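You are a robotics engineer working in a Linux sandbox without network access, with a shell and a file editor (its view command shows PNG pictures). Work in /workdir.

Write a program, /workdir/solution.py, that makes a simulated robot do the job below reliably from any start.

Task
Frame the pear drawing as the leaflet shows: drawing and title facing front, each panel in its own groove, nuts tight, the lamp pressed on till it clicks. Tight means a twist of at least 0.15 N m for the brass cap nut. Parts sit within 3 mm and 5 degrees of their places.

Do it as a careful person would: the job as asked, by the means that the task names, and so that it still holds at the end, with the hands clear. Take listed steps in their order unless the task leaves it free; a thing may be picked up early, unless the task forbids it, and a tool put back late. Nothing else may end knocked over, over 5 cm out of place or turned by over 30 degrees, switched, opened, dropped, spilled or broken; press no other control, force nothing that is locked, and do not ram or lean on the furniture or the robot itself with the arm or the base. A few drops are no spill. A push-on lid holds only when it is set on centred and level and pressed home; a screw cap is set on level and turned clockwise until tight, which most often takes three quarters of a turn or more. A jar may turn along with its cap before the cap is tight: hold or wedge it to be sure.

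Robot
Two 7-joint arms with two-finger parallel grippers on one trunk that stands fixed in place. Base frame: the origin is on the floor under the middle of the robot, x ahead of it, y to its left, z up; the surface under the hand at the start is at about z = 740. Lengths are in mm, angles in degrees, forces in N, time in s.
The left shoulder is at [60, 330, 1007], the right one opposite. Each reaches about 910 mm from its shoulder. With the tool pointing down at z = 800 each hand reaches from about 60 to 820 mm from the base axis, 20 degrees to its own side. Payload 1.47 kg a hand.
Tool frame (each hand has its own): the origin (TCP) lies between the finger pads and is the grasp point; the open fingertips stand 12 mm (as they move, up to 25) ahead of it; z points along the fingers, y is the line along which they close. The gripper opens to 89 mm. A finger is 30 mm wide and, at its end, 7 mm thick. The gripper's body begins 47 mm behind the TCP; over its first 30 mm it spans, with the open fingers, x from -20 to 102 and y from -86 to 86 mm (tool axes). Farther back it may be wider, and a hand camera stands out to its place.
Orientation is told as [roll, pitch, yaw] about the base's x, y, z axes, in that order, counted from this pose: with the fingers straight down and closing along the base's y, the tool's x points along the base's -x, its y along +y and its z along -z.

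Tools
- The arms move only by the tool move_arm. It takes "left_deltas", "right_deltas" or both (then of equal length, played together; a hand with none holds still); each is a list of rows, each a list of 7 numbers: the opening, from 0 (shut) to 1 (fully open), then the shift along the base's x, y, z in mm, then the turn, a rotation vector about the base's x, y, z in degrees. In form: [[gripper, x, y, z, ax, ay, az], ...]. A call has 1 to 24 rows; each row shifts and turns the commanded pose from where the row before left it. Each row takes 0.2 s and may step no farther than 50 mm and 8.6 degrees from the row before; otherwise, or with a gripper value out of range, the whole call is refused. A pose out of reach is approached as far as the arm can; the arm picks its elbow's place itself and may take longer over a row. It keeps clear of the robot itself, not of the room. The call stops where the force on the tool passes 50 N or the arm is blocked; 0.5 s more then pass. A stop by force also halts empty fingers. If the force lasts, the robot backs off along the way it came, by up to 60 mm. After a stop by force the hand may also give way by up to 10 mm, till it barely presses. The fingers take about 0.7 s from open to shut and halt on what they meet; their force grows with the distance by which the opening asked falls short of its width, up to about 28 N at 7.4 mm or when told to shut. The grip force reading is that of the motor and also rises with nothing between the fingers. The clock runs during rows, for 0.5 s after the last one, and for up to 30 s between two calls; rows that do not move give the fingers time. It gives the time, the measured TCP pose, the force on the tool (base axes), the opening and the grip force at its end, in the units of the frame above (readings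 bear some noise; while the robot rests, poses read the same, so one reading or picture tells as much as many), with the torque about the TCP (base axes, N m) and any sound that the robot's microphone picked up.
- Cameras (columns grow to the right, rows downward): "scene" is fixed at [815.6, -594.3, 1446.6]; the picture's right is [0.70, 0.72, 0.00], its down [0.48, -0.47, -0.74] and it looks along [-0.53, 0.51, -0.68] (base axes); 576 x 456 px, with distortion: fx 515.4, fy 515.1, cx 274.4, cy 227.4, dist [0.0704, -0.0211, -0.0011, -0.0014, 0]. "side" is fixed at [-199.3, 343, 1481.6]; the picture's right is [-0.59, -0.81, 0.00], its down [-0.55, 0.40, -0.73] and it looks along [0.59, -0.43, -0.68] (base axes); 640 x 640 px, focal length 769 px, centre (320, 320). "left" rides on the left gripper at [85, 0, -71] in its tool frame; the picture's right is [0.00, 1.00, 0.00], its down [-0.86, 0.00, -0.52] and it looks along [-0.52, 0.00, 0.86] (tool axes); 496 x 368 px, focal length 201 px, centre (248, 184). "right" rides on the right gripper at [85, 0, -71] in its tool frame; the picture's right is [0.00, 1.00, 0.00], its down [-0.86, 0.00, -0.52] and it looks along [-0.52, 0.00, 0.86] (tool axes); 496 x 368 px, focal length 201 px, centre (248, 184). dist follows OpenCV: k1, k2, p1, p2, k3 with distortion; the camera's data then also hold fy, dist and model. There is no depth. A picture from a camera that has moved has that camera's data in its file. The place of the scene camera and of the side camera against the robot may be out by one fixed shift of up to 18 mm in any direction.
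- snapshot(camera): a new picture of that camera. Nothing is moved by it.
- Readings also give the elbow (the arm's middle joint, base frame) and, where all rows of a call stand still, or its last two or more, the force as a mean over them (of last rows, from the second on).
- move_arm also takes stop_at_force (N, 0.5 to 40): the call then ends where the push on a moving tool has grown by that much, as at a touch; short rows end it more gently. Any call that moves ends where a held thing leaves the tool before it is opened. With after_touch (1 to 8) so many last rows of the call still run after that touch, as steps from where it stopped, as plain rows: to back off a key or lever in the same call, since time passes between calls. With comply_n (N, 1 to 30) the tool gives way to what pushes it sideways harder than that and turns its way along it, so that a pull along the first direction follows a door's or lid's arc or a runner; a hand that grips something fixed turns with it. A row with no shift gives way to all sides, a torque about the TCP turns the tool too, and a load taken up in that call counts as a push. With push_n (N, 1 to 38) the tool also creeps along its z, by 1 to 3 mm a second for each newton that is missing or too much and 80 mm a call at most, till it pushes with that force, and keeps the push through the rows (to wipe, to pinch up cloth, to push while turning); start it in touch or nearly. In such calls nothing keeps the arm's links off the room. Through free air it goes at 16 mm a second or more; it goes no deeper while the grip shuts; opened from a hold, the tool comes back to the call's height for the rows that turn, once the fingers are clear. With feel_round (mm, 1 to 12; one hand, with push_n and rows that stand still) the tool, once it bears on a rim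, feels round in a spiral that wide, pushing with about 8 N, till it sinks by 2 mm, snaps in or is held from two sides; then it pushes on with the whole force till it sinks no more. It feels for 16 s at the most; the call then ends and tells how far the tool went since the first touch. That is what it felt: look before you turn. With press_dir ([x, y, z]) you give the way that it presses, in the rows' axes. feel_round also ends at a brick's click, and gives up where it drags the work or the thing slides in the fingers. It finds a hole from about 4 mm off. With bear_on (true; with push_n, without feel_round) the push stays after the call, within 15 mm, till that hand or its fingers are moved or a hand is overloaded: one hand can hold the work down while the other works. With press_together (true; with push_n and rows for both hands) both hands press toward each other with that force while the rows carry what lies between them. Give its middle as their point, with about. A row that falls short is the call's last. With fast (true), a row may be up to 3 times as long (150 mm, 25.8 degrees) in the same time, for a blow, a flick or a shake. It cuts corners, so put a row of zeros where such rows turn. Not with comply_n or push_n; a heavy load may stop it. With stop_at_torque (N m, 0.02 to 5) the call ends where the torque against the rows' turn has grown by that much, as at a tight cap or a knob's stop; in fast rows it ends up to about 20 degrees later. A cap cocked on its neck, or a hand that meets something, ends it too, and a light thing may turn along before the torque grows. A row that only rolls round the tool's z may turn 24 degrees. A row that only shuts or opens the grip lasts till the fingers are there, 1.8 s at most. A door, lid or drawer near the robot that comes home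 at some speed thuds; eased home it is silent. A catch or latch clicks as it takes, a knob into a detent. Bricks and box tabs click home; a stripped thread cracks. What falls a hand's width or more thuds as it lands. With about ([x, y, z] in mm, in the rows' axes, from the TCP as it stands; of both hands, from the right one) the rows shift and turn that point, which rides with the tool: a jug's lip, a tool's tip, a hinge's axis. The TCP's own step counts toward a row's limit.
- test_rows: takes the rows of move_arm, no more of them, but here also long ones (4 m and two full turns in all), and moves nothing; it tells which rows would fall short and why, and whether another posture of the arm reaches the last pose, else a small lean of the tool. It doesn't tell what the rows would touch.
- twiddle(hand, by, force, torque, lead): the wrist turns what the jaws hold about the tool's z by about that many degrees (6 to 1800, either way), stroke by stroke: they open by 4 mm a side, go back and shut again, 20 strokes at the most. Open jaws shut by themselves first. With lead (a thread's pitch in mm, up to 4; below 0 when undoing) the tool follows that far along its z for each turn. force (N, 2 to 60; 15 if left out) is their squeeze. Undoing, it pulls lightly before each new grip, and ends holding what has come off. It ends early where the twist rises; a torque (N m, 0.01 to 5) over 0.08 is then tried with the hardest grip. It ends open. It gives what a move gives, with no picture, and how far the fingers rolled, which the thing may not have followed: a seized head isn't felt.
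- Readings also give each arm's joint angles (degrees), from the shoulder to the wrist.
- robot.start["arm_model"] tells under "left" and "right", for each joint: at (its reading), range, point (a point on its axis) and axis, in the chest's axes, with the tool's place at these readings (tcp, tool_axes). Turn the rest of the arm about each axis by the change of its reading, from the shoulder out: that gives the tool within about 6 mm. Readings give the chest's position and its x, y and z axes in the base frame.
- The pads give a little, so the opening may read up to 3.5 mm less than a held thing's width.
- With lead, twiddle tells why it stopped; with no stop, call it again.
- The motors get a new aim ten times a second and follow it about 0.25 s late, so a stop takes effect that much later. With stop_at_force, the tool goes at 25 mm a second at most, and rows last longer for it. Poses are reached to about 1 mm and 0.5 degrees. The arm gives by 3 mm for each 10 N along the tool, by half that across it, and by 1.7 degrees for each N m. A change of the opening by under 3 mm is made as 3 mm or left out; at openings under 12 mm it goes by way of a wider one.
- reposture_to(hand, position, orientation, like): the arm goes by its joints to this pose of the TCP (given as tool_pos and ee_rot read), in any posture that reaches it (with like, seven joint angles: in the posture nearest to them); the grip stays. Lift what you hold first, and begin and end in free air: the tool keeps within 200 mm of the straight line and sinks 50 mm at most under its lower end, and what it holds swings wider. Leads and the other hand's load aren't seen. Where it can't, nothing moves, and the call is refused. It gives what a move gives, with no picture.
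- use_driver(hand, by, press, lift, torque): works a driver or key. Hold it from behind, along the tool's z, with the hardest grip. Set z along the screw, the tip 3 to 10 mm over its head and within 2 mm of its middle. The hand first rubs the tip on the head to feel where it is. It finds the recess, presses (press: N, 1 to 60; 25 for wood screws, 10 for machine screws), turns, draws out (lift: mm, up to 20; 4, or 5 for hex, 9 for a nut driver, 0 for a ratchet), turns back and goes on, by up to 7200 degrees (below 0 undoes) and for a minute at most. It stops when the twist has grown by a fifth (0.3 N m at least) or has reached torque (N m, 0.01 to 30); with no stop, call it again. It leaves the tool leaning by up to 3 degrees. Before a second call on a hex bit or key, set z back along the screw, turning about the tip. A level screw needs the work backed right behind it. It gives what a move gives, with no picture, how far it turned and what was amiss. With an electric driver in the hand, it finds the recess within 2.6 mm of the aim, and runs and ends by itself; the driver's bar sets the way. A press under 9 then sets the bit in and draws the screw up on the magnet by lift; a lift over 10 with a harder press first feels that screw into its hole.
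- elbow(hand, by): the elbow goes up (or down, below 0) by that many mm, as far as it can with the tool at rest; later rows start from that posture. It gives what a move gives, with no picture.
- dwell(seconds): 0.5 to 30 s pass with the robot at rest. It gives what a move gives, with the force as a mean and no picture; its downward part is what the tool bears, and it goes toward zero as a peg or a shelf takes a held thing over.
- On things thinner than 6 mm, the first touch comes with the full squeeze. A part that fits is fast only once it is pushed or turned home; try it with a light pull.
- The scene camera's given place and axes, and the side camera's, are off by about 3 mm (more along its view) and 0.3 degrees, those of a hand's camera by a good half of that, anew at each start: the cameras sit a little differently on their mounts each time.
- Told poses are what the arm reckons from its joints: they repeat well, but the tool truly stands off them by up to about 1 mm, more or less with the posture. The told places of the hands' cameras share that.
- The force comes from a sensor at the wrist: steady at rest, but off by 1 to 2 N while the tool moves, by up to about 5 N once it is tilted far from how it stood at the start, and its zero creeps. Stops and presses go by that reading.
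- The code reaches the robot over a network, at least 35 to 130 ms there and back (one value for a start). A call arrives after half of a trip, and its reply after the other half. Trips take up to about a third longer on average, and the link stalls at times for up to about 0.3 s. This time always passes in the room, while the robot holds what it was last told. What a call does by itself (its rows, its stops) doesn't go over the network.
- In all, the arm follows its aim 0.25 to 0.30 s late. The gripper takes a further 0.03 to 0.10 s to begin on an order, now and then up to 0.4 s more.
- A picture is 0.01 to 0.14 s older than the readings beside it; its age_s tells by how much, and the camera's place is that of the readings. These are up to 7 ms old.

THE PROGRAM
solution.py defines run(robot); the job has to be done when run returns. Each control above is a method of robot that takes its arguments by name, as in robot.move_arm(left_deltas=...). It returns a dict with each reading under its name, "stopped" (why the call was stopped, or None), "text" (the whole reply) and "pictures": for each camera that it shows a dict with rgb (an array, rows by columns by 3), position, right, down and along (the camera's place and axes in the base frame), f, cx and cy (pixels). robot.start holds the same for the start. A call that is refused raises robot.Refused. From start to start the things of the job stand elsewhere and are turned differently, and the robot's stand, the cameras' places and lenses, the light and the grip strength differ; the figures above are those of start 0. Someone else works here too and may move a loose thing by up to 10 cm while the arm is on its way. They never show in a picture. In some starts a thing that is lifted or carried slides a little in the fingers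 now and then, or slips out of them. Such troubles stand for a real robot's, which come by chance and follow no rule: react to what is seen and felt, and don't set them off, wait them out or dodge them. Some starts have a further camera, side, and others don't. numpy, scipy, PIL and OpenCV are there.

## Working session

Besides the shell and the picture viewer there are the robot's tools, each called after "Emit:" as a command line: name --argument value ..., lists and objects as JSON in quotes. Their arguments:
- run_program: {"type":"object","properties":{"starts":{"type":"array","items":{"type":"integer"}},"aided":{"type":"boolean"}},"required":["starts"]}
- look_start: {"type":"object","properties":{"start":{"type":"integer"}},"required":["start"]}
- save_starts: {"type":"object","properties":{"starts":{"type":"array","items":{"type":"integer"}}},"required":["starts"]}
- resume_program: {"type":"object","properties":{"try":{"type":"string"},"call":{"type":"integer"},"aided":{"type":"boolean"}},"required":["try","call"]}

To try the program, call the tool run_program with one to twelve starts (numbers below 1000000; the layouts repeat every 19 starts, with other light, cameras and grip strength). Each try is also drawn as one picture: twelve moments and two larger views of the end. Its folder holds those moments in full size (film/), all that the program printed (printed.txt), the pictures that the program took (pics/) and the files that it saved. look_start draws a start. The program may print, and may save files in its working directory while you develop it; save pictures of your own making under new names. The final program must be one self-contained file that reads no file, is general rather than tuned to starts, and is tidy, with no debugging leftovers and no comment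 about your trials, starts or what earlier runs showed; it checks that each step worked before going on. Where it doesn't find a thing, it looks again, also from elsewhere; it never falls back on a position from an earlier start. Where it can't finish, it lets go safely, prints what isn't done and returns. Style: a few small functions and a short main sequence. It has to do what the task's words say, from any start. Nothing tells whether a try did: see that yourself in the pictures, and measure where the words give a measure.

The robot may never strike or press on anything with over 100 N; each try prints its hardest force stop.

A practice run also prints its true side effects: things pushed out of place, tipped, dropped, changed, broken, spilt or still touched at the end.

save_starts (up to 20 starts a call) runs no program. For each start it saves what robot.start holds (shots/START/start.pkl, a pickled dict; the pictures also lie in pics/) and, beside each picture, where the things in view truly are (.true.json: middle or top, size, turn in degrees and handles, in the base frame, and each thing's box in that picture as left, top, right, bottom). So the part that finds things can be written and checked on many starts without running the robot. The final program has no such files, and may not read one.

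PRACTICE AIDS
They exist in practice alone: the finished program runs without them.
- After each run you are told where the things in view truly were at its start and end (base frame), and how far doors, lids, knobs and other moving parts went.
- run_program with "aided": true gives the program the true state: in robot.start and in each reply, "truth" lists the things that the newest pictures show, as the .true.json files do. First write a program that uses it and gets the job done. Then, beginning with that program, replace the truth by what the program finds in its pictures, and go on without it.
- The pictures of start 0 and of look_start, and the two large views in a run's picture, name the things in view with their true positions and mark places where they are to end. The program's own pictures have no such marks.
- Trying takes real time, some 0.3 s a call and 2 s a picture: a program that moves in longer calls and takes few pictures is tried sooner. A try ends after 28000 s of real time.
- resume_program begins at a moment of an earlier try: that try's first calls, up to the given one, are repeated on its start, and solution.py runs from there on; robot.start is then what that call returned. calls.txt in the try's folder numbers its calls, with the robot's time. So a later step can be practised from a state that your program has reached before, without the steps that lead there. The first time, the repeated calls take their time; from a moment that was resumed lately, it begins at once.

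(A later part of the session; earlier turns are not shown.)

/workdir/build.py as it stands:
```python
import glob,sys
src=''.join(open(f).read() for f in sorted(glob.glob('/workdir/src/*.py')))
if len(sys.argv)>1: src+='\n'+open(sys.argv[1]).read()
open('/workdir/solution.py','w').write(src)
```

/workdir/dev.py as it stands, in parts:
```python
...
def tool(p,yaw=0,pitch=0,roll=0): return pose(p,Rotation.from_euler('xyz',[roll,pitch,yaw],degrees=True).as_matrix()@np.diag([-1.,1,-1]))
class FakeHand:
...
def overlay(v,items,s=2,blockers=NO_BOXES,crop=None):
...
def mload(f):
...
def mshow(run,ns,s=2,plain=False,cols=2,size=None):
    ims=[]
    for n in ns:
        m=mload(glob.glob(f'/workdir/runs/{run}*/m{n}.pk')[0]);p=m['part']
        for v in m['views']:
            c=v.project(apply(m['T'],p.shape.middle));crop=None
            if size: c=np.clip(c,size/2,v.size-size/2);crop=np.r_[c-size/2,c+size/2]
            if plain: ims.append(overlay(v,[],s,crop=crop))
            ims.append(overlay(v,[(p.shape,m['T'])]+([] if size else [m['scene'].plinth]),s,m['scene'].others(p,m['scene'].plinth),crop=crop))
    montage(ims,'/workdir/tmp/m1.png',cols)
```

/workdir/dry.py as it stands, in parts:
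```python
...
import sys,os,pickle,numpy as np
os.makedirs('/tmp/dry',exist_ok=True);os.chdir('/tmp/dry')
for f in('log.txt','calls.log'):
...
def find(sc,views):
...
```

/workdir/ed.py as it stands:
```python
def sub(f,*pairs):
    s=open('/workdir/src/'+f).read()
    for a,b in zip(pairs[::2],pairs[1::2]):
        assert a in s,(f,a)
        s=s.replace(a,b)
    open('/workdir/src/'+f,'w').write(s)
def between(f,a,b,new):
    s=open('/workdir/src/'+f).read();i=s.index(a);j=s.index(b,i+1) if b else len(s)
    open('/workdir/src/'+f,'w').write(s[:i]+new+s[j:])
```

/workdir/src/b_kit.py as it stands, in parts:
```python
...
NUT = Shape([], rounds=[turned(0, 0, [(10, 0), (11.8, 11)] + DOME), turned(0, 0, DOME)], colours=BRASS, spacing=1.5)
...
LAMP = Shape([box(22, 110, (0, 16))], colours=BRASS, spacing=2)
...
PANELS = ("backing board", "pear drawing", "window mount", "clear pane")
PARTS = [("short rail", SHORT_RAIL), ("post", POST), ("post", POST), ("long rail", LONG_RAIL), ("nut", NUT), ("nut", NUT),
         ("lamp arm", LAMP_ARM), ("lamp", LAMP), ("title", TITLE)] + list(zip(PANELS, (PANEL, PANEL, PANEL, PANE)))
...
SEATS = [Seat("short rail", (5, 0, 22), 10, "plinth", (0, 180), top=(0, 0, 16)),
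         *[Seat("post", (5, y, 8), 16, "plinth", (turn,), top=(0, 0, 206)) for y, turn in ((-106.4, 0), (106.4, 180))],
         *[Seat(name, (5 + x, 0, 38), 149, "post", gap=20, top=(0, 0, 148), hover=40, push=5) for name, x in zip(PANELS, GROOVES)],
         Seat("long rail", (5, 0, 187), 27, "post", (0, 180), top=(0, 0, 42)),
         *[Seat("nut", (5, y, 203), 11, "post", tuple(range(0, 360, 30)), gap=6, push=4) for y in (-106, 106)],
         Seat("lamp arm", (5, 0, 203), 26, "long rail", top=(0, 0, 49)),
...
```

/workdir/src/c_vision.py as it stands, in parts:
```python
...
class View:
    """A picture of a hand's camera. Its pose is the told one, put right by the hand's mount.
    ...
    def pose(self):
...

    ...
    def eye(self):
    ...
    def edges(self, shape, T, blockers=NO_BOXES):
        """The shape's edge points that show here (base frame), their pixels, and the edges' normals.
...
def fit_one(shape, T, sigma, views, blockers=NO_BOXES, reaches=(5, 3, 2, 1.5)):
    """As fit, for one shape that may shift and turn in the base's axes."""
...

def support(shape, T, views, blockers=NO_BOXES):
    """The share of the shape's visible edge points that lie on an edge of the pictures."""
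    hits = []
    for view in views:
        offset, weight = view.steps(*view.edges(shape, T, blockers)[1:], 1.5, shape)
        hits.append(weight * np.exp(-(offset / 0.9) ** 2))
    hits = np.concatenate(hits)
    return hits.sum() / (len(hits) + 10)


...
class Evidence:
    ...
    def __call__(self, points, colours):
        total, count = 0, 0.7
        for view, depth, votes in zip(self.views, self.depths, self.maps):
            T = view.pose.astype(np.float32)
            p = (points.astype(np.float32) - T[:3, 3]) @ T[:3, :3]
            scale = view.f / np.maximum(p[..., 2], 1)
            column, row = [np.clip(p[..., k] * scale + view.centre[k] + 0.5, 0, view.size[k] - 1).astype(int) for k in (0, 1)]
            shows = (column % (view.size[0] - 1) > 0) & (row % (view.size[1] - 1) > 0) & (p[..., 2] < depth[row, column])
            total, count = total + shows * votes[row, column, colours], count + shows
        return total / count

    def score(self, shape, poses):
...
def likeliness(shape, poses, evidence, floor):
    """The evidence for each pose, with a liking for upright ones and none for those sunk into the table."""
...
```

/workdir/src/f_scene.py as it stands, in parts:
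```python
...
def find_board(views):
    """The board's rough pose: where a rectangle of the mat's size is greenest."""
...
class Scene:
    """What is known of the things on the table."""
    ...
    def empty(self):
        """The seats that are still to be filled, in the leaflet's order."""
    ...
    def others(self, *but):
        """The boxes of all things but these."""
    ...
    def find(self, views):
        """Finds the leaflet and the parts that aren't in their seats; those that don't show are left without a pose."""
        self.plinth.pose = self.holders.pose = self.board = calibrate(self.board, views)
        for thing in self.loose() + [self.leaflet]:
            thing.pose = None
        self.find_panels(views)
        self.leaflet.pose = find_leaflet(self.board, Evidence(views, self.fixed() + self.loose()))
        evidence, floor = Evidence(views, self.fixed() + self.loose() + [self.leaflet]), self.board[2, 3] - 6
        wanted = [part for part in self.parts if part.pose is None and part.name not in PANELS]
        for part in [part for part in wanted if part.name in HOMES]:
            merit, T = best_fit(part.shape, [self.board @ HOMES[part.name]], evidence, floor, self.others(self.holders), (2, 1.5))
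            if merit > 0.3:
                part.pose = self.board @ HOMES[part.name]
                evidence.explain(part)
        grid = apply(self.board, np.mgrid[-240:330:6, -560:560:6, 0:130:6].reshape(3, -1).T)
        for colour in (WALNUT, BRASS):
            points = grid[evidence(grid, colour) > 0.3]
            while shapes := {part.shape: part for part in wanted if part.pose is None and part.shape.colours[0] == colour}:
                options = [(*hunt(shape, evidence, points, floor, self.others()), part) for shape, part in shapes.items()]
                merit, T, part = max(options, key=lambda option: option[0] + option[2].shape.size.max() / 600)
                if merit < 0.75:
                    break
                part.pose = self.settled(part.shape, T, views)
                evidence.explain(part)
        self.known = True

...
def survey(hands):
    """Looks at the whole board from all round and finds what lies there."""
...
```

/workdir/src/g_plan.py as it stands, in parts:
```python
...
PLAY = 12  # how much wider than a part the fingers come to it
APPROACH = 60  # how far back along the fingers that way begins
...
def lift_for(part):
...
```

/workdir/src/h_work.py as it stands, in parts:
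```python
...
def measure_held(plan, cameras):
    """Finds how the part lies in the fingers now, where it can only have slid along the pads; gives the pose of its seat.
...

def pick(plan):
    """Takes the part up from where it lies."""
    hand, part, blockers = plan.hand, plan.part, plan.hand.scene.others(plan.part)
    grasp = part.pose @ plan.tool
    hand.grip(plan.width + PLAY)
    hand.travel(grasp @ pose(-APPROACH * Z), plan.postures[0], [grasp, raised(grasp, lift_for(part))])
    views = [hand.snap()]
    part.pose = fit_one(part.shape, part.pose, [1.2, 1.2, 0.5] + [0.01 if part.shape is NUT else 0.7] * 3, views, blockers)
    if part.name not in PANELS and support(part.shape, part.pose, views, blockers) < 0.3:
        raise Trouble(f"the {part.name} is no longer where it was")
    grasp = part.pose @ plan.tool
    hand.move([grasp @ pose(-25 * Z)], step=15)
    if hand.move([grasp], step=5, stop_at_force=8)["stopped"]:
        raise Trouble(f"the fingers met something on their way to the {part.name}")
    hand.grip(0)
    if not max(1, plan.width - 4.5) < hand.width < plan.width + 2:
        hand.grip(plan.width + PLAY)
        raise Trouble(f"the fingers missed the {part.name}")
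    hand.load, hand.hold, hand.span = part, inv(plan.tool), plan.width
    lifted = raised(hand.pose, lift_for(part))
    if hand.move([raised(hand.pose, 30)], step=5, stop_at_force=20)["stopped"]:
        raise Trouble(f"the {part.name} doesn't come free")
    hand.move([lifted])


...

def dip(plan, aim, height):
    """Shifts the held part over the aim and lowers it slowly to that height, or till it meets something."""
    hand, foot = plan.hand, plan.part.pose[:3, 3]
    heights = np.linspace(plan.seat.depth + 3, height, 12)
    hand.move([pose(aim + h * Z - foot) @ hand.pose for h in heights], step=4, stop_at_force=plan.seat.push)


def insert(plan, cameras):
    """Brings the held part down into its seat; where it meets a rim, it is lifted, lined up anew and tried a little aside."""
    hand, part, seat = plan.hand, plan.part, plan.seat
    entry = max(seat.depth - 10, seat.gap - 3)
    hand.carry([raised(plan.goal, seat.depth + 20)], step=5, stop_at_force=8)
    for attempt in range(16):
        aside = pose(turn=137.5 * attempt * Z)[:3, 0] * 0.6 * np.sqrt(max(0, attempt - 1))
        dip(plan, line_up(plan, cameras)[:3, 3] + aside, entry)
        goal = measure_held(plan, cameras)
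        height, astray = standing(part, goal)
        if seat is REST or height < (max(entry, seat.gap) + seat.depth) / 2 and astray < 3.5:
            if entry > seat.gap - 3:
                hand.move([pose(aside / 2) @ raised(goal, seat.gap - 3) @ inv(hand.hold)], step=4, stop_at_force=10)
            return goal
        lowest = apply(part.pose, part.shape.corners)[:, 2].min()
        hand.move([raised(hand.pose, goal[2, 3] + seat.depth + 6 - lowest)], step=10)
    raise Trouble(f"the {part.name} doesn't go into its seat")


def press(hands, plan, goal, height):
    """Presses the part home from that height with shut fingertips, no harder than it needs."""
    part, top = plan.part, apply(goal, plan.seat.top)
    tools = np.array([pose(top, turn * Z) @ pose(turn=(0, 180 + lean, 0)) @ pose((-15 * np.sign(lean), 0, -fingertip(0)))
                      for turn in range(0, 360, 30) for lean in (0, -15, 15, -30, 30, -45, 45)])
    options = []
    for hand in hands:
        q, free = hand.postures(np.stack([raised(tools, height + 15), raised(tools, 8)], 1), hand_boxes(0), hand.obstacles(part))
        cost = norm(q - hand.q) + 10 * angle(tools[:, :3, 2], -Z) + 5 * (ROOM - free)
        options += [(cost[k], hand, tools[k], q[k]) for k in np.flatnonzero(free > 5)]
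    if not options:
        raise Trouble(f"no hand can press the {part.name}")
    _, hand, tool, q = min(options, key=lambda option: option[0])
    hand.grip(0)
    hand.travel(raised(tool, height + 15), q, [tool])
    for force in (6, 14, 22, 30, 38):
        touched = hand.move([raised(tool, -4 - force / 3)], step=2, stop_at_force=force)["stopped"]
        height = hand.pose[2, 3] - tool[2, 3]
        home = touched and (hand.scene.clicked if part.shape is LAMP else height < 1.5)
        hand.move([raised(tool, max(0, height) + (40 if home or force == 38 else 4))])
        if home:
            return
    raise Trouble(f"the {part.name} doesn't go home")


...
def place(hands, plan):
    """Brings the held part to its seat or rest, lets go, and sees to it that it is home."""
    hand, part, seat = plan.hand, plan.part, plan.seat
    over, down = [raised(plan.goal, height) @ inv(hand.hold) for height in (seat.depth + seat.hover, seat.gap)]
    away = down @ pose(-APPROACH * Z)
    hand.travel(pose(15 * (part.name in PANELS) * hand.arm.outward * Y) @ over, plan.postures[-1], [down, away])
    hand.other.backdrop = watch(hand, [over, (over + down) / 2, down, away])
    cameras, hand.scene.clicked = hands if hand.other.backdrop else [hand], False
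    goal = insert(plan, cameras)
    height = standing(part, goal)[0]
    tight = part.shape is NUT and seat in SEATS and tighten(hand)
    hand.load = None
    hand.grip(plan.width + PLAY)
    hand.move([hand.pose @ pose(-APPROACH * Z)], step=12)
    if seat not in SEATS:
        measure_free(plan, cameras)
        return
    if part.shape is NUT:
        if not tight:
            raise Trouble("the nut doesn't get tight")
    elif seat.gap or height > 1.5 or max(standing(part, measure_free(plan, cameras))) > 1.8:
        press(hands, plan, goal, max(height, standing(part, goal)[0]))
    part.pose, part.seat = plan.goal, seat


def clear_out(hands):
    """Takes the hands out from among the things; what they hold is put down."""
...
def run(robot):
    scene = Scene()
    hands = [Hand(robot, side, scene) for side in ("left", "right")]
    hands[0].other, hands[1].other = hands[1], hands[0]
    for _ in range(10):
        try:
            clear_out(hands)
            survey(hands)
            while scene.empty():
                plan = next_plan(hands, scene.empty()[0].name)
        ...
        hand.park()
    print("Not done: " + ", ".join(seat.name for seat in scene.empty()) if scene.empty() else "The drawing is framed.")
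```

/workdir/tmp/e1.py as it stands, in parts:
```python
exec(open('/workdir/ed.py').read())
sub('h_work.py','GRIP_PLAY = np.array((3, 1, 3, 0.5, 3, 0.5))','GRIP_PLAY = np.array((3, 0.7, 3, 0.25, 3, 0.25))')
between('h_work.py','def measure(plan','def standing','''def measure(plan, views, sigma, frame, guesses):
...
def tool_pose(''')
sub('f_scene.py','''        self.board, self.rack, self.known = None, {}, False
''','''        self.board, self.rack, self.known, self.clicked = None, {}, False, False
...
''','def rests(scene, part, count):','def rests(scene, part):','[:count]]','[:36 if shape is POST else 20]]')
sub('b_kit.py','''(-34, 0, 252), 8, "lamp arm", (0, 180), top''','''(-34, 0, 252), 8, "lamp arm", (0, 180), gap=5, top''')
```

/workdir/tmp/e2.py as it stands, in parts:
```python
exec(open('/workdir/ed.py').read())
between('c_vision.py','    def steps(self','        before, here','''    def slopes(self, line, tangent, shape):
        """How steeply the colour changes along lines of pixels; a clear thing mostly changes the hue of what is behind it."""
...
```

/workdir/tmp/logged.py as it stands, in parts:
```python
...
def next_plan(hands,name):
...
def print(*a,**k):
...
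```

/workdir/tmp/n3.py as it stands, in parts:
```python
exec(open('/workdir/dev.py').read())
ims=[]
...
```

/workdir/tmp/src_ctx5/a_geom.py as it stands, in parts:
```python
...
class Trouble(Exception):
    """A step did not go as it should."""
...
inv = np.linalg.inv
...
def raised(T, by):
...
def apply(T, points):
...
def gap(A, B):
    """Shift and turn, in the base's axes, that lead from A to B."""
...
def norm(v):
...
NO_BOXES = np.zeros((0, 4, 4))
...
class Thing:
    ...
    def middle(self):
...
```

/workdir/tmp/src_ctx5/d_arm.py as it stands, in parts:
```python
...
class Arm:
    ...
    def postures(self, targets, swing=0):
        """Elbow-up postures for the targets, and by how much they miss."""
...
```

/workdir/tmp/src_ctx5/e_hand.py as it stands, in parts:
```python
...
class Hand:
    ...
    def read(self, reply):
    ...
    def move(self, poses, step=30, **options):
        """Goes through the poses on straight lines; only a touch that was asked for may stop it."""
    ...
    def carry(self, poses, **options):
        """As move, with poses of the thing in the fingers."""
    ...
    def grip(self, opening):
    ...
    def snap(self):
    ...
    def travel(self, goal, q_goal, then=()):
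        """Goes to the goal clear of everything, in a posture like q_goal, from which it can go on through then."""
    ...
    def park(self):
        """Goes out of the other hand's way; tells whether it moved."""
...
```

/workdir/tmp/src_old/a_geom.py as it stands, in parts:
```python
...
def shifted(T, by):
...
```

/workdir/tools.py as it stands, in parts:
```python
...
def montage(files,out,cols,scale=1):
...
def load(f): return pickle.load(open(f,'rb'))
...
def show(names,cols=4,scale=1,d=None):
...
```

```bash
cd /workdir && cat > tmp/h1.py <<'EOF'
exec(open('/workdir/dev.py').read())
f=sys.argv[1]
hs={k:FakeHand(k) for k in('left','right')}
vs=[View(p,hs[k],rb) for p,k,rb in load(f)]
_h=hunt
def hunt(shape,ev,pts,fl,bl):
    m,T=_h(shape,ev,pts,fl,bl)
    print('  ',[n for n,s in PARTS if s is shape][0],round(float(m),2),None if T is None else (apply(T,shape.middle).round(0),T[2,:3].round(2),round(float(support(shape,T,ev.views,bl)),2),round(float(likeliness(shape,T,ev,fl)),2)))
    return m,T
sc=Scene();sc.board=find_board(vs[:2]);sc.find(vs)
print([(p.name,None if p.pose is None else p.middle.round(0)) for p in sc.parts[:9]])
montage([overlay(v,[p for p in sc.parts[:9]],1) for v in vs],'/workdir/tmp/m1.png',4)
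EOF
python tmp/h1.py runs/027_start16/survey.pk
```

```text
   short rail 1.33 (array([249.,  26., 754.]), array([ 0.07, -0.  ,  1.  ]), 0.83, 1.0)
   post 1.15 (array([ 471., -373.,  766.]), array([ 1.  ,  0.  , -0.01]), 0.75, 0.8)
   long rail 1.33 (array([ 233., -263.,  754.]), array([ 0.02, -0.  ,  1.  ]), 0.84, 0.98)
   short rail 1.32 (array([249.,  26., 754.]), array([ 0.06, -0.  ,  1.  ]), 0.82, 1.0)
   post 1.14 (array([ 471., -373.,  766.]), array([ 1.  ,  0.  , -0.01]), 0.74, 0.8)
   post 1.15 (array([ 471., -373.,  766.]), array([ 1.  ,  0.  , -0.01]), 0.75, 0.8)
   post 0.89 (array([ 145., -511.,  861.]), array([-0.01,  0.19,  0.98]), 0.67, 0.45)
   nut 1.21 (array([ 390., -245.,  757.]), array([-0., -0.,  1.]), 0.76, 0.89)
   lamp 1.35 (array([ 321., -363.,  754.]), array([ 0.1 , -0.02,  0.99]), 0.82, 1.06)
   nut 1.2 (array([ 390., -245.,  757.]), array([-0., -0.,  1.]), 0.76, 0.89)
   nut 1.15 (array([ 371., -305.,  756.]), array([-0.,  0.,  1.]), 0.71, 0.89)
[('short rail', array([249.,  26., 754.])), ('post', array([ 145., -511.,  861.])), ('post', array([ 471., -373.,  766.])), ('long rail', array([ 234., -263.,  754.])), ('nut', array([ 371., -305.,  756.])), ('nut', array([ 390., -245.,  756.])), ('lamp arm', array([ 456., -399.,  792.])), ('lamp', array([ 322., -363.,  754.])), ('title', array([261., 246., 763.]))]
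```

View /workdir/tmp/m1.png

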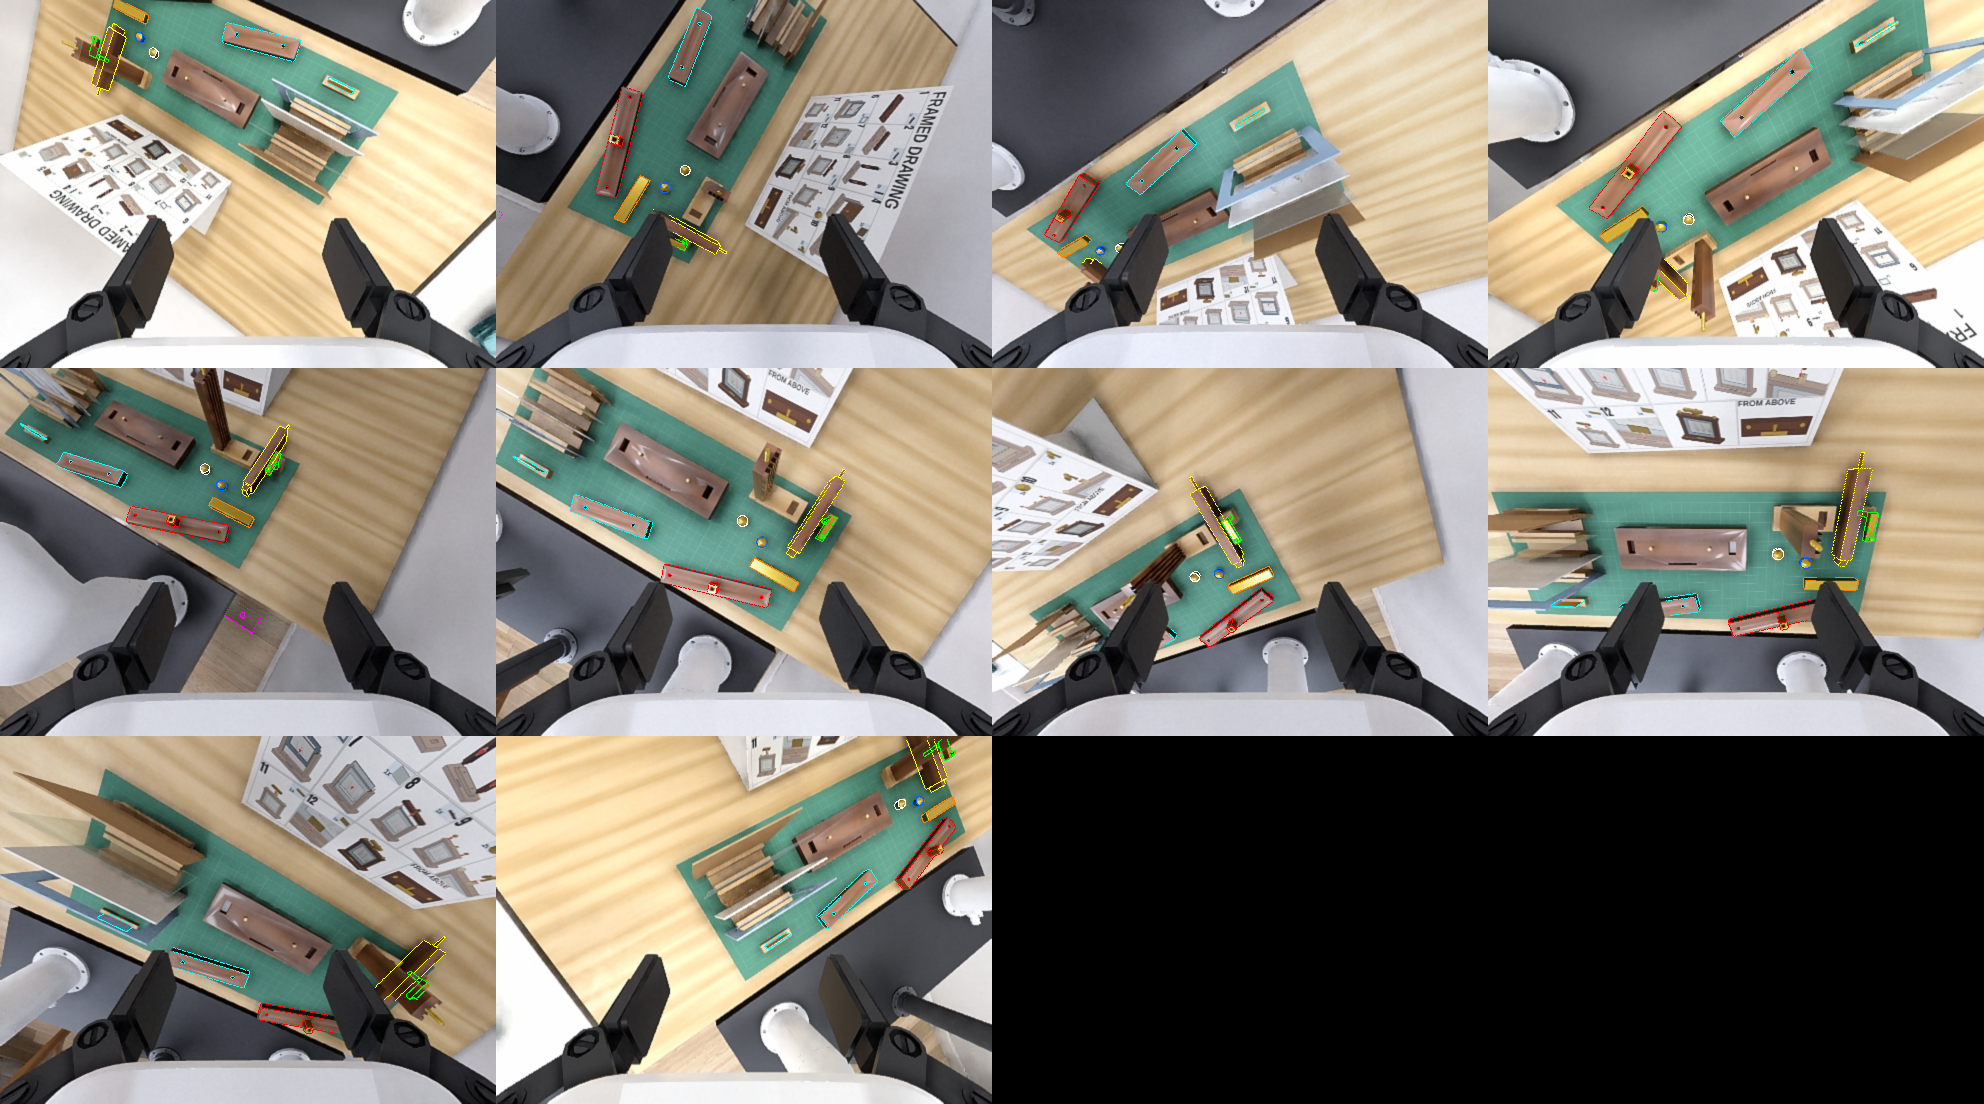

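```bash
cd /workdir && rm -rf tmp/src_ctx6 && cp -r src tmp/src_ctx6 && cat > tmp/e.py <<'EOF'
exec(open('/workdir/ed.py').read())
sub('c_vision.py',"        return total / count\n","        return total / np.maximum(count, 3.5)\n",
'''def support(shape, T, views, blockers=NO_BOXES):
    """The share of the shape's visible edge points that lie on an edge of the pictures."""
    hits = []
    for view in views:
        offset, weight = view.steps(*view.edges(shape, T, blockers)[1:], 1.5, shape)
        hits.append(weight * np.exp(-(offset / 0.9) ** 2))
    hits = np.concatenate(hits)
    return hits.sum() / (len(hits) + 10)
''','''def edge_hits(shape, T, views, blockers):
    """For each of the shape's visible edge points, how well it lies on an edge of the pictures (0 to 1)."""
    steps = [view.steps(*view.edges(shape, T, blockers)[1:], 1.5, shape) for view in views]
    return np.concatenate([weight * np.exp(-(offset / 0.9) ** 2) for offset, weight in steps])


def support(shape, T, views, blockers=NO_BOXES):
    """The share of the shape's visible edge points that lie on an edge of the pictures."""
    hits = edge_hits(shape, T, views, blockers)
    return hits.sum() / (len(hits) + 10)
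''')
EOF
python tmp/e.py; cat > tmp/h2.py <<'EOF'
exec(open('/workdir/dev.py').read())
import re
for run in sorted(glob.glob('/workdir/runs/02[57]*')):
    fs=sorted(glob.glob(run+'/m*.pk'),key=lambda f:int(re.findall(r'm(\d+)\.pk',f)[0]));prev=False;out=[]
    for f in fs:
        m=load(f);ispick='sigma' not in m
        if ispick or prev:
            m=mload(f);p=m['part']
            if p.name not in PANELS and p.shape is not NUT:
                b=m['scene'].others(p);ax=np.eye(3)[p.shape.size.argmax()];t=time.time()
                by=np.arange(-100,101,2);h=np.array([(lambda x:x.sum()-.15*len(x))(edge_hits(p.shape,m['T']@pose(d*ax),m['views'][:1],b)) for d in by])
                far=np.abs(by)>=8;k=np.argmax(np.where(far,h,-9))
                out.append(f"{f.split('/')[-1][1:-3]}{'P' if ispick else 'H'} {p.name[:6]} {h[50]:.0f}/{h[k]:.0f}@{by[k]}")
        prev=ispick
    print(run[-11:],' | '.join(out))
print(time.time()-t)
EOF
python tmp/h2.py
```

```text
025_start20 29P post 94/83@-10 | 41H post 73/50@-18 | 55P short  124/96@-8 | 81P short  110/76@8 | 92H short  46/28@-14 | 106P post 101/79@-8 | 119H post 113/92@-8 | 132P post 92/74@-10 | 143H post 120/86@-8 | 276P long r 161/123@-8 | 287H long r 94/76@-18
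025_start22 30P short  100/79@8 | 59P short  123/93@-8 | 70H short  122/99@8 | 85P post 113/88@-12 | 97H post 21/22@-10 | 113P post 107/80@8 | 127H post 83/79@-14
025_start25 28P short  127/94@8 | 40H short  70/37@-40 | 56P post 128/88@-8 | 67H post 26/32@-10 | 80P post 106/69@-8 | 91H post 111/91@-16 | 305P long r 159/129@-8 | 317H long r 83/91@-16
/027_start1 25P post 87/77@-10 | 51P short  121/91@8 | 63H short  49/35@-8 | 78P post 6/8@32 | 103P post 140/88@-10 | 115H post 42/40@-8 | 130P post 63/49@-12 | 142H post 101/99@-8 | 174P long r 174/131@10 | 186H long r 69/65@-16 | 285P lamp a 105/80@-8 | 297H lamp a 64/39@-14 | 335P lamp 98/70@-8 | 348H lamp 43/37@10
027_start16 29P short  127/91@-8 | 41H short  54/110@70 | 139P short  67/63@-18 | 151H short  65/50@26
/027_start2 29P short  78/59@8 | 43H short  65/40@-8 | 57P post 90/60@-40 | 74H post 74/52@-8 | 104P post 84/67@-12 | 118H post 53/51@-10 | 131P post 83/45@8 | 145H post 34/29@-10 | 381P long r 170/132@8 | 393H long r 81/82@-12 | 464P lamp a 103/79@-8 | 476H lamp a 50/38@8 | 490P lamp 71/46@8 | 502H lamp 45/35@-14 | 549P lamp -13/-3@-78 | 626P lamp 2/7@-58 | 650P lamp -12/-1@-40 | 686P lamp -19/-1@64
0.08189105987548828
```

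```bash
cd /workdir && cat > tmp/e.py <<'EOF'
exec(open('/workdir/ed.py').read())
sub('b_kit.py',"hover=40, push=5","hover=36, push=5")
between('h_work.py',"def pick(plan):","def dip(",'''def shifted(part, T, views, blockers):
    """Whether the pictures rather show the part somewhere else along its length."""
    along = np.eye(3)[part.shape.size.argmax()]
    here, *there = [(edge_hits(part.shape, T @ pose(by * along), views, blockers) - 0.15).sum()
                    for by in (0, *range(-100, -9, 2), *range(10, 101, 2))]
    return part.shape is not NUT and max(there) > 1.2 * here + 6


def sight(hand, part, least):
    """The part's exact pose, if it still lies where it did; at least this share of its edges must show."""
    views, blockers = [hand.snap()], hand.scene.others(part)
    T = fit_one(part.shape, part.pose, [1.2, 1.2, 0.5] + [0.01 if part.shape is NUT else 0.7] * 3, views, blockers)
    if part.name not in PANELS and (support(part.shape, T, views, blockers) < least or shifted(part, T, views, blockers)):
        hand.grip(max(hand.opening, hand.width + PLAY / 2))
        raise Trouble(f"the {part.name} is no longer where it was")
    return T


def pick(plan):
    """Takes the part up from where it lies."""
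    hand, part = plan.hand, plan.part
    grasp = part.pose @ plan.tool
    hand.grip(plan.width + PLAY)
    hand.travel(grasp @ pose(-APPROACH * Z), plan.postures[0], [grasp, raised(grasp, lift_for(part))])
    part.pose = sight(hand, part, 0.3)
    grasp = part.pose @ plan.tool
    hand.move([grasp @ pose(-25 * Z)], step=15)
    if hand.move([grasp], step=5, stop_at_force=8)["stopped"]:
        raise Trouble(f"the fingers met something on their way to the {part.name}")
    hand.grip(0)
    if not max(1, plan.width - 4.5) < hand.width < plan.width + 2:
        raise Trouble(f"the fingers missed the {part.name}")
    sight(hand, part, 0)
    hand.load, hand.hold, hand.span = part, inv(plan.tool), plan.width
    lifted = raised(hand.pose, lift_for(part))
    if hand.move([raised(hand.pose, 30)], step=5, stop_at_force=20)["stopped"]:
        raise Trouble(f"the {part.name} doesn't come free")
    hand.move([lifted])


def lifted_clear(part, level):
    """The part's pose, raised till none of it is below the level."""
    return raised(part.pose, max(0, level - apply(part.pose, part.shape.corners)[:, 2].min()))


def line_up(plan, cameras):
    """Holds the part square and close over its rim, where large errors are put right higher up; gives the pose of its seat."""
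    hand, part, seat = plan.hand, plan.part, plan.seat
    for _ in range(6):
        goal = measure_held(plan, cameras)
        over, high = raised(goal, seat.depth + 6), raised(goal, seat.depth + seat.hover)
        shift, turn = gap(part.pose, over)
        if norm(shift) < 3.5 and norm(turn) < 0.7:
            break
        far = norm(shift[:2]) > 3 or norm(turn) > 2
        if far and seat in SEATS and norm(gap(pose(), hand.hold @ plan.tool)[1]) > 25:
            raise Trouble(f"the {part.name} has turned too far in the fingers")
        level = apply(high, part.shape.corners)[:, 2].min()
        hand.carry([lifted_clear(part, level), high] if far else [over], step=5, stop_at_force=8)
    return goal


''')
sub('h_work.py',"        hand.grip(max(hand.opening, hand.width + PLAY / 2))\n","",
"hand.carry([raised(plan.goal, seat.depth + 20)], step=5, stop_at_force=8)\n    for attempt in range(16):",
"if part.name in PANELS:\n        hand.carry([raised(plan.goal, seat.depth + seat.hover)], step=5, stop_at_force=8)\n    for attempt in range(14):",
'''        lowest = apply(part.pose, part.shape.corners)[:, 2].min()
        hand.move([raised(hand.pose, goal[2, 3] + seat.depth + 6 - lowest)], step=10)
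''','''        hand.carry([lifted_clear(part, goal[2, 3] + seat.depth + 6)], step=10)
''',
'''        touched = hand.move([raised(tool, -4 - force / 3)], step=2, stop_at_force=force)["stopped"]
        height = hand.pose[2, 3] - tool[2, 3]
        home = touched and (hand.scene.clicked if part.shape is LAMP else height < 1.5)
        hand.move([raised(tool, max(0, height) + (40 if home or force == 38 else 4))])
''','''        touched = hand.move([raised(tool, -6 - force / 2)], step=2, stop_at_force=force)["stopped"]
        height = hand.pose[2, 3] - tool[2, 3]
        home = hand.scene.clicked if part.shape is LAMP else touched and height < 1.5
        hand.move([raised(tool, max(0, height) + (40 if home or force == 38 else 8))])
''',
"hand.travel(pose(15 * (part.name in PANELS) * hand.arm.outward * Y) @ over,",
"hand.travel(pose(14 * (part.name in PANELS) * (hand.arm.outward * Y + Z)) @ over,",
'''    for hand in hands:
        for _ in range(6):
''','''    for hand in hands:
        if not hand.load and not hand.opening and hand.width > 1:
            hand.grip(hand.width + PLAY)
        for _ in range(6):
''')
between('h_work.py',"    for _ in range(10):\n        try:","    print(\"Not done",'''    for tries_left in range(11, -1, -1):
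        try:
            clear_out(hands)
            if tries_left > 1 and scene.empty():
                survey(hands)
            while tries_left > 1 and scene.empty():
                plan = next_plan(hands, scene.empty()[0].name)
                pick(plan)
                place(hands, plan)
            for hand in hands:
                hand.park()
            break
        except (Trouble, robot.Refused) as trouble:
            print(f"Trouble: {trouble}")
''')
sub('f_scene.py',"grid = apply(self.board, np.mgrid[-240:330:6, -560:560:6, 0:130:6].reshape(3, -1).T)",
"rooms = np.mgrid[-230:330:6, -560:560:6, 0:130:6], np.mgrid[-50:30:6, -130:130:6, 132:280:6]\n        grid = apply(self.board, np.hstack([room.reshape(3, -1) for room in rooms]).T)")
EOF
python tmp/e.py; cat both.sh; cat tmp/t5.py | head -30
```

```text
export OMP_NUM_THREADS=1 OPENBLAS_NUM_THREADS=1
python $1 0 1 2 3 4 5 6 7 8 > tmp/o1 2>&1 & python $1 9 10 11 12 14 15 16 17 18 > tmp/o2 2>&1; wait; cat tmp/o1 tmp/o2
exec(open('/workdir/dev.py').read())
_bf=best_fit;hm=[]
def best_fit(shape,poses,*a):
    r=_bf(shape,poses,*a)
    if shape in (TITLE,LAMP_ARM): hm.append(round(float(r[0]),2))
    return r
for s in (list(map(int,sys.argv[1:])) or ALL):
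    t0=time.time();hm.clear();sc=scene_of(s,True)
    print(s,round(time.time()-t0),[(p.name[:3],terr(p,s)) for p in sc.parts],hm[:2],flush=True)
```

```bash
cd /workdir && sed -i 's/for p in sc.parts\],hm/for p in sc.parts[:9]],hm/' tmp/t5.py && bash both.sh tmp/t5.py | sed "s/[',()]//g"
```

```text
0 25 [sho 3.8 pos 0.7 pos 2.7 lon 1.0 nut 0.7 nut 1.1 lam 1.2 lam 1.7 tit 1.2] [0.98 0.58]
1 26 [sho 2.4 pos 1.9 pos 0.9 lon 1.1 nut 1.3 nut 1.1 lam 2.3 lam 0.5 tit 1.7] [1.0 0.63]
2 25 [sho 1.7 pos 1.8 pos 1.8 lon 0.7 nut 2.1 nut 1.4 lam 2.4 lam 2.6 tit 1.1] [0.94 0.48]
3 24 [sho 1.2 pos 0.5 pos 1.0 lon 0.8 nut None nut 1.5 lam 0.7 lam 0.6 tit 0.9] [1.06 0.86]
4 26 [sho 1.4 pos 1.0 pos 1.5 lon 0.1 nut 2.5 nut 1.1 lam 1.5 lam 1.1 tit 1.0] [0.89 0.58]
5 26 [sho 1.1 pos 2.8 pos 2.4 lon 0.8 nut 2.0 nut 1.1 lam 1.3 lam 1.8 tit 1.9] [0.88 0.56]
6 24 [sho 0.9 pos 1.4 pos 1.1 lon 1.4 nut 1.2 nut 1.3 lam 0.9 lam 1.2 tit 0.7] [1.04 0.6]
7 26 [sho 0.9 pos 2.1 pos 1.2 lon 1.7 nut None nut 1.3 lam 1.2 lam 2.2 tit 0.4] [1.07 0.74]
8 24 [sho 1.0 pos 1.0 pos 1.0 lon 1.2 nut 2.2 nut 2.3 lam 0.7 lam 2.3 tit 1.0] [0.88 0.63]
9 24 [sho 0.7 pos 0.5 pos 1.1 lon 0.6 nut 0.6 nut 0.6 lam 0.6 lam 1.3 tit 0.6] [1.06 0.78]
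10 24 [sho 1.9 pos 0.5 pos 0.8 lon 0.6 nut 1.6 nut 0.9 lam 0.7 lam 1.0 tit 0.4] [0.97 0.57]
11 26 [sho 0.6 pos 0.7 pos 0.9 lon 0.6 nut 0.8 nut 1.4 lam 2.1 lam 0.5 tit 0.1] [1.0 0.76]
12 24 [sho 1.0 pos 0.2 pos 0.5 lon 0.6 nut 0.9 nut 0.9 lam 1.3 lam 0.3 tit 0.4] [0.94 0.73]
14 26 [sho 0.8 pos 0.7 pos 0.5 lon 0.4 nut 0.9 nut 1.3 lam 0.6 lam 0.5 tit 1.0] [1.1 0.77]
15 23 [sho 0.8 pos 0.9 pos 0.9 lon 0.6 nut 0.2 nut 0.4 lam 1.0 lam 0.4 tit 0.5] [0.98 0.51]
16 26 [sho 1.4 pos 0.9 pos 0.5 lon 0.9 nut 0.8 nut 0.6 lam 1.1 lam 0.6 tit 1.0] [0.83 0.79]
17 25 [sho 1.2 pos 0.8 pos 0.8 lon 0.6 nut 0.9 nut 0.6 lam 0.6 lam 0.6 tit 0.5] [1.06 0.62]
18 24 [sho 0.9 pos 1.2 pos 0.9 lon 0.6 nut 1.2 nut 1.7 lam 2.2 lam 1.7 tit 0.7] [0.92 0.65]
```

```bash
cd /workdir && python build.py tmp/logged.py && sed -i "s#os.makedirs('/tmp/dry',exist_ok=True);os.chdir('/tmp/dry')#os.makedirs('/tmp/dry'+sys.argv[1],exist_ok=True);os.chdir('/tmp/dry'+sys.argv[1])#" dry.py && export OMP_NUM_THREADS=1 && (for s in 0 8 14; do python dry.py $s 2>&1 | tail -3; done > tmp/o1 & for s in 18 10 5; do python dry.py $s 2>&1 | tail -3; done > tmp/o2; wait; cat tmp/o1 tmp/o2; grep -h "PLAN title" /tmp/dry{0,8,14,18,10,5}/log.txt | cut -c1-110)
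```

```text
Trouble: the short rail is no longer where it was
Not done: short rail, post, post, backing board, pear drawing, window mount, clear pane, long rail, nut, nut, lamp arm, lamp, title
0 clock 587 calls 259
Trouble: the short rail is no longer where it was
Not done: short rail, post, post, backing board, pear drawing, window mount, clear pane, long rail, nut, nut, lamp arm, lamp, title
8 clock 455 calls 230
Trouble: the post is no longer where it was
Not done: short rail, post, post, backing board, pear drawing, window mount, clear pane, long rail, nut, nut, lamp arm, lamp, title
14 clock 485 calls 236
Trouble: the short rail is no longer where it was
Not done: short rail, post, post, backing board, pear drawing, window mount, clear pane, long rail, nut, nut, lamp arm, lamp, title
18 clock 492 calls 236
Trouble: the short rail is no longer where it was
Not done: short rail, post, post, backing board, pear drawing, window mount, clear pane, long rail, nut, nut, lamp arm, lamp, title
10 clock 449 calls 230
Trouble: the short rail is no longer where it was
Not done: short rail, post, post, backing board, pear drawing, window mount, clear pane, long rail, nut, nut, lamp arm, lamp, title
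5 clock 442 calls 221
```

```bash
cd /workdir && sed -i 's/max(there) > 1.2 \* here + 6/max(there) > 1.2 * max(0, here) + 6/' src/h_work.py && python build.py tmp/logged.py && export OMP_NUM_THREADS=1 && (for s in 0 8 14; do python dry.py $s 2>&1 | tail -3; done > tmp/o1 & for s in 18 10 5; do python dry.py $s 2>&1 | tail -3; done > tmp/o2; wait; cat tmp/o1 tmp/o2; grep -h "PLAN title" /tmp/dry{0,8,14,18,10,5}/log.txt | cut -c1-110)
```

```text
The drawing is framed.
0 clock 925 calls 395
The drawing is framed.
8 clock 923 calls 417
The drawing is framed.
14 clock 1041 calls 460
The drawing is framed.
18 clock 999 calls 430
The drawing is framed.
10 clock 979 calls 445
The drawing is framed.
5 clock 982 calls 407
   870 #364 PLAN title right c51 w60 lean 35/35 tip[8.0, 0.0, 22.0] to title [368.0, -94.0, 760.0] (1s, real 4
   840 #360 PLAN title right c63 w3 lean 0/0 tip[0.0, 0.0, 13.0] to rest [304.0, 179.0, 746.0] (19s, real 62)
   879 #388 PLAN title right c49 w60 lean 45/45 tip[8.0, 0.0, 22.0] to title [418.0, 4.0, 760.0] (0s, real 64)
   949 #399 PLAN title left c64 w3 lean 0/0 tip[0.0, 0.0, 13.0] to rest [315.0, 9.0, 746.0] (19s, real 80)
   986 #427 PLAN title right c48 w60 lean 45/45 tip[8.0, 0.0, 22.0] to title [419.0, 55.0, 760.0] (0s, real 84
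   942 #396 PLAN title right c50 w60 lean 50/50 tip[7.0, 0.0, 23.0] to title [620.0, 5.0, 760.0] (1s, real 60)
   900 #390 PLAN title right c63 w3 lean 0/0 tip[0.0, 0.0, 13.0] to rest [278.0, 158.0, 746.0] (19s, real 79)
   935 #416 PLAN title right c48 w60 lean 45/45 tip[8.0, 0.0, 22.0] to title [419.0, 5.0, 760.0] (0s, real 81)
   921 #373 PLAN title right c52 w60 lean 45/45 tip[8.0, 0.0, 22.0] to title [470.0, -96.0, 760.0] (1s, real 4
```

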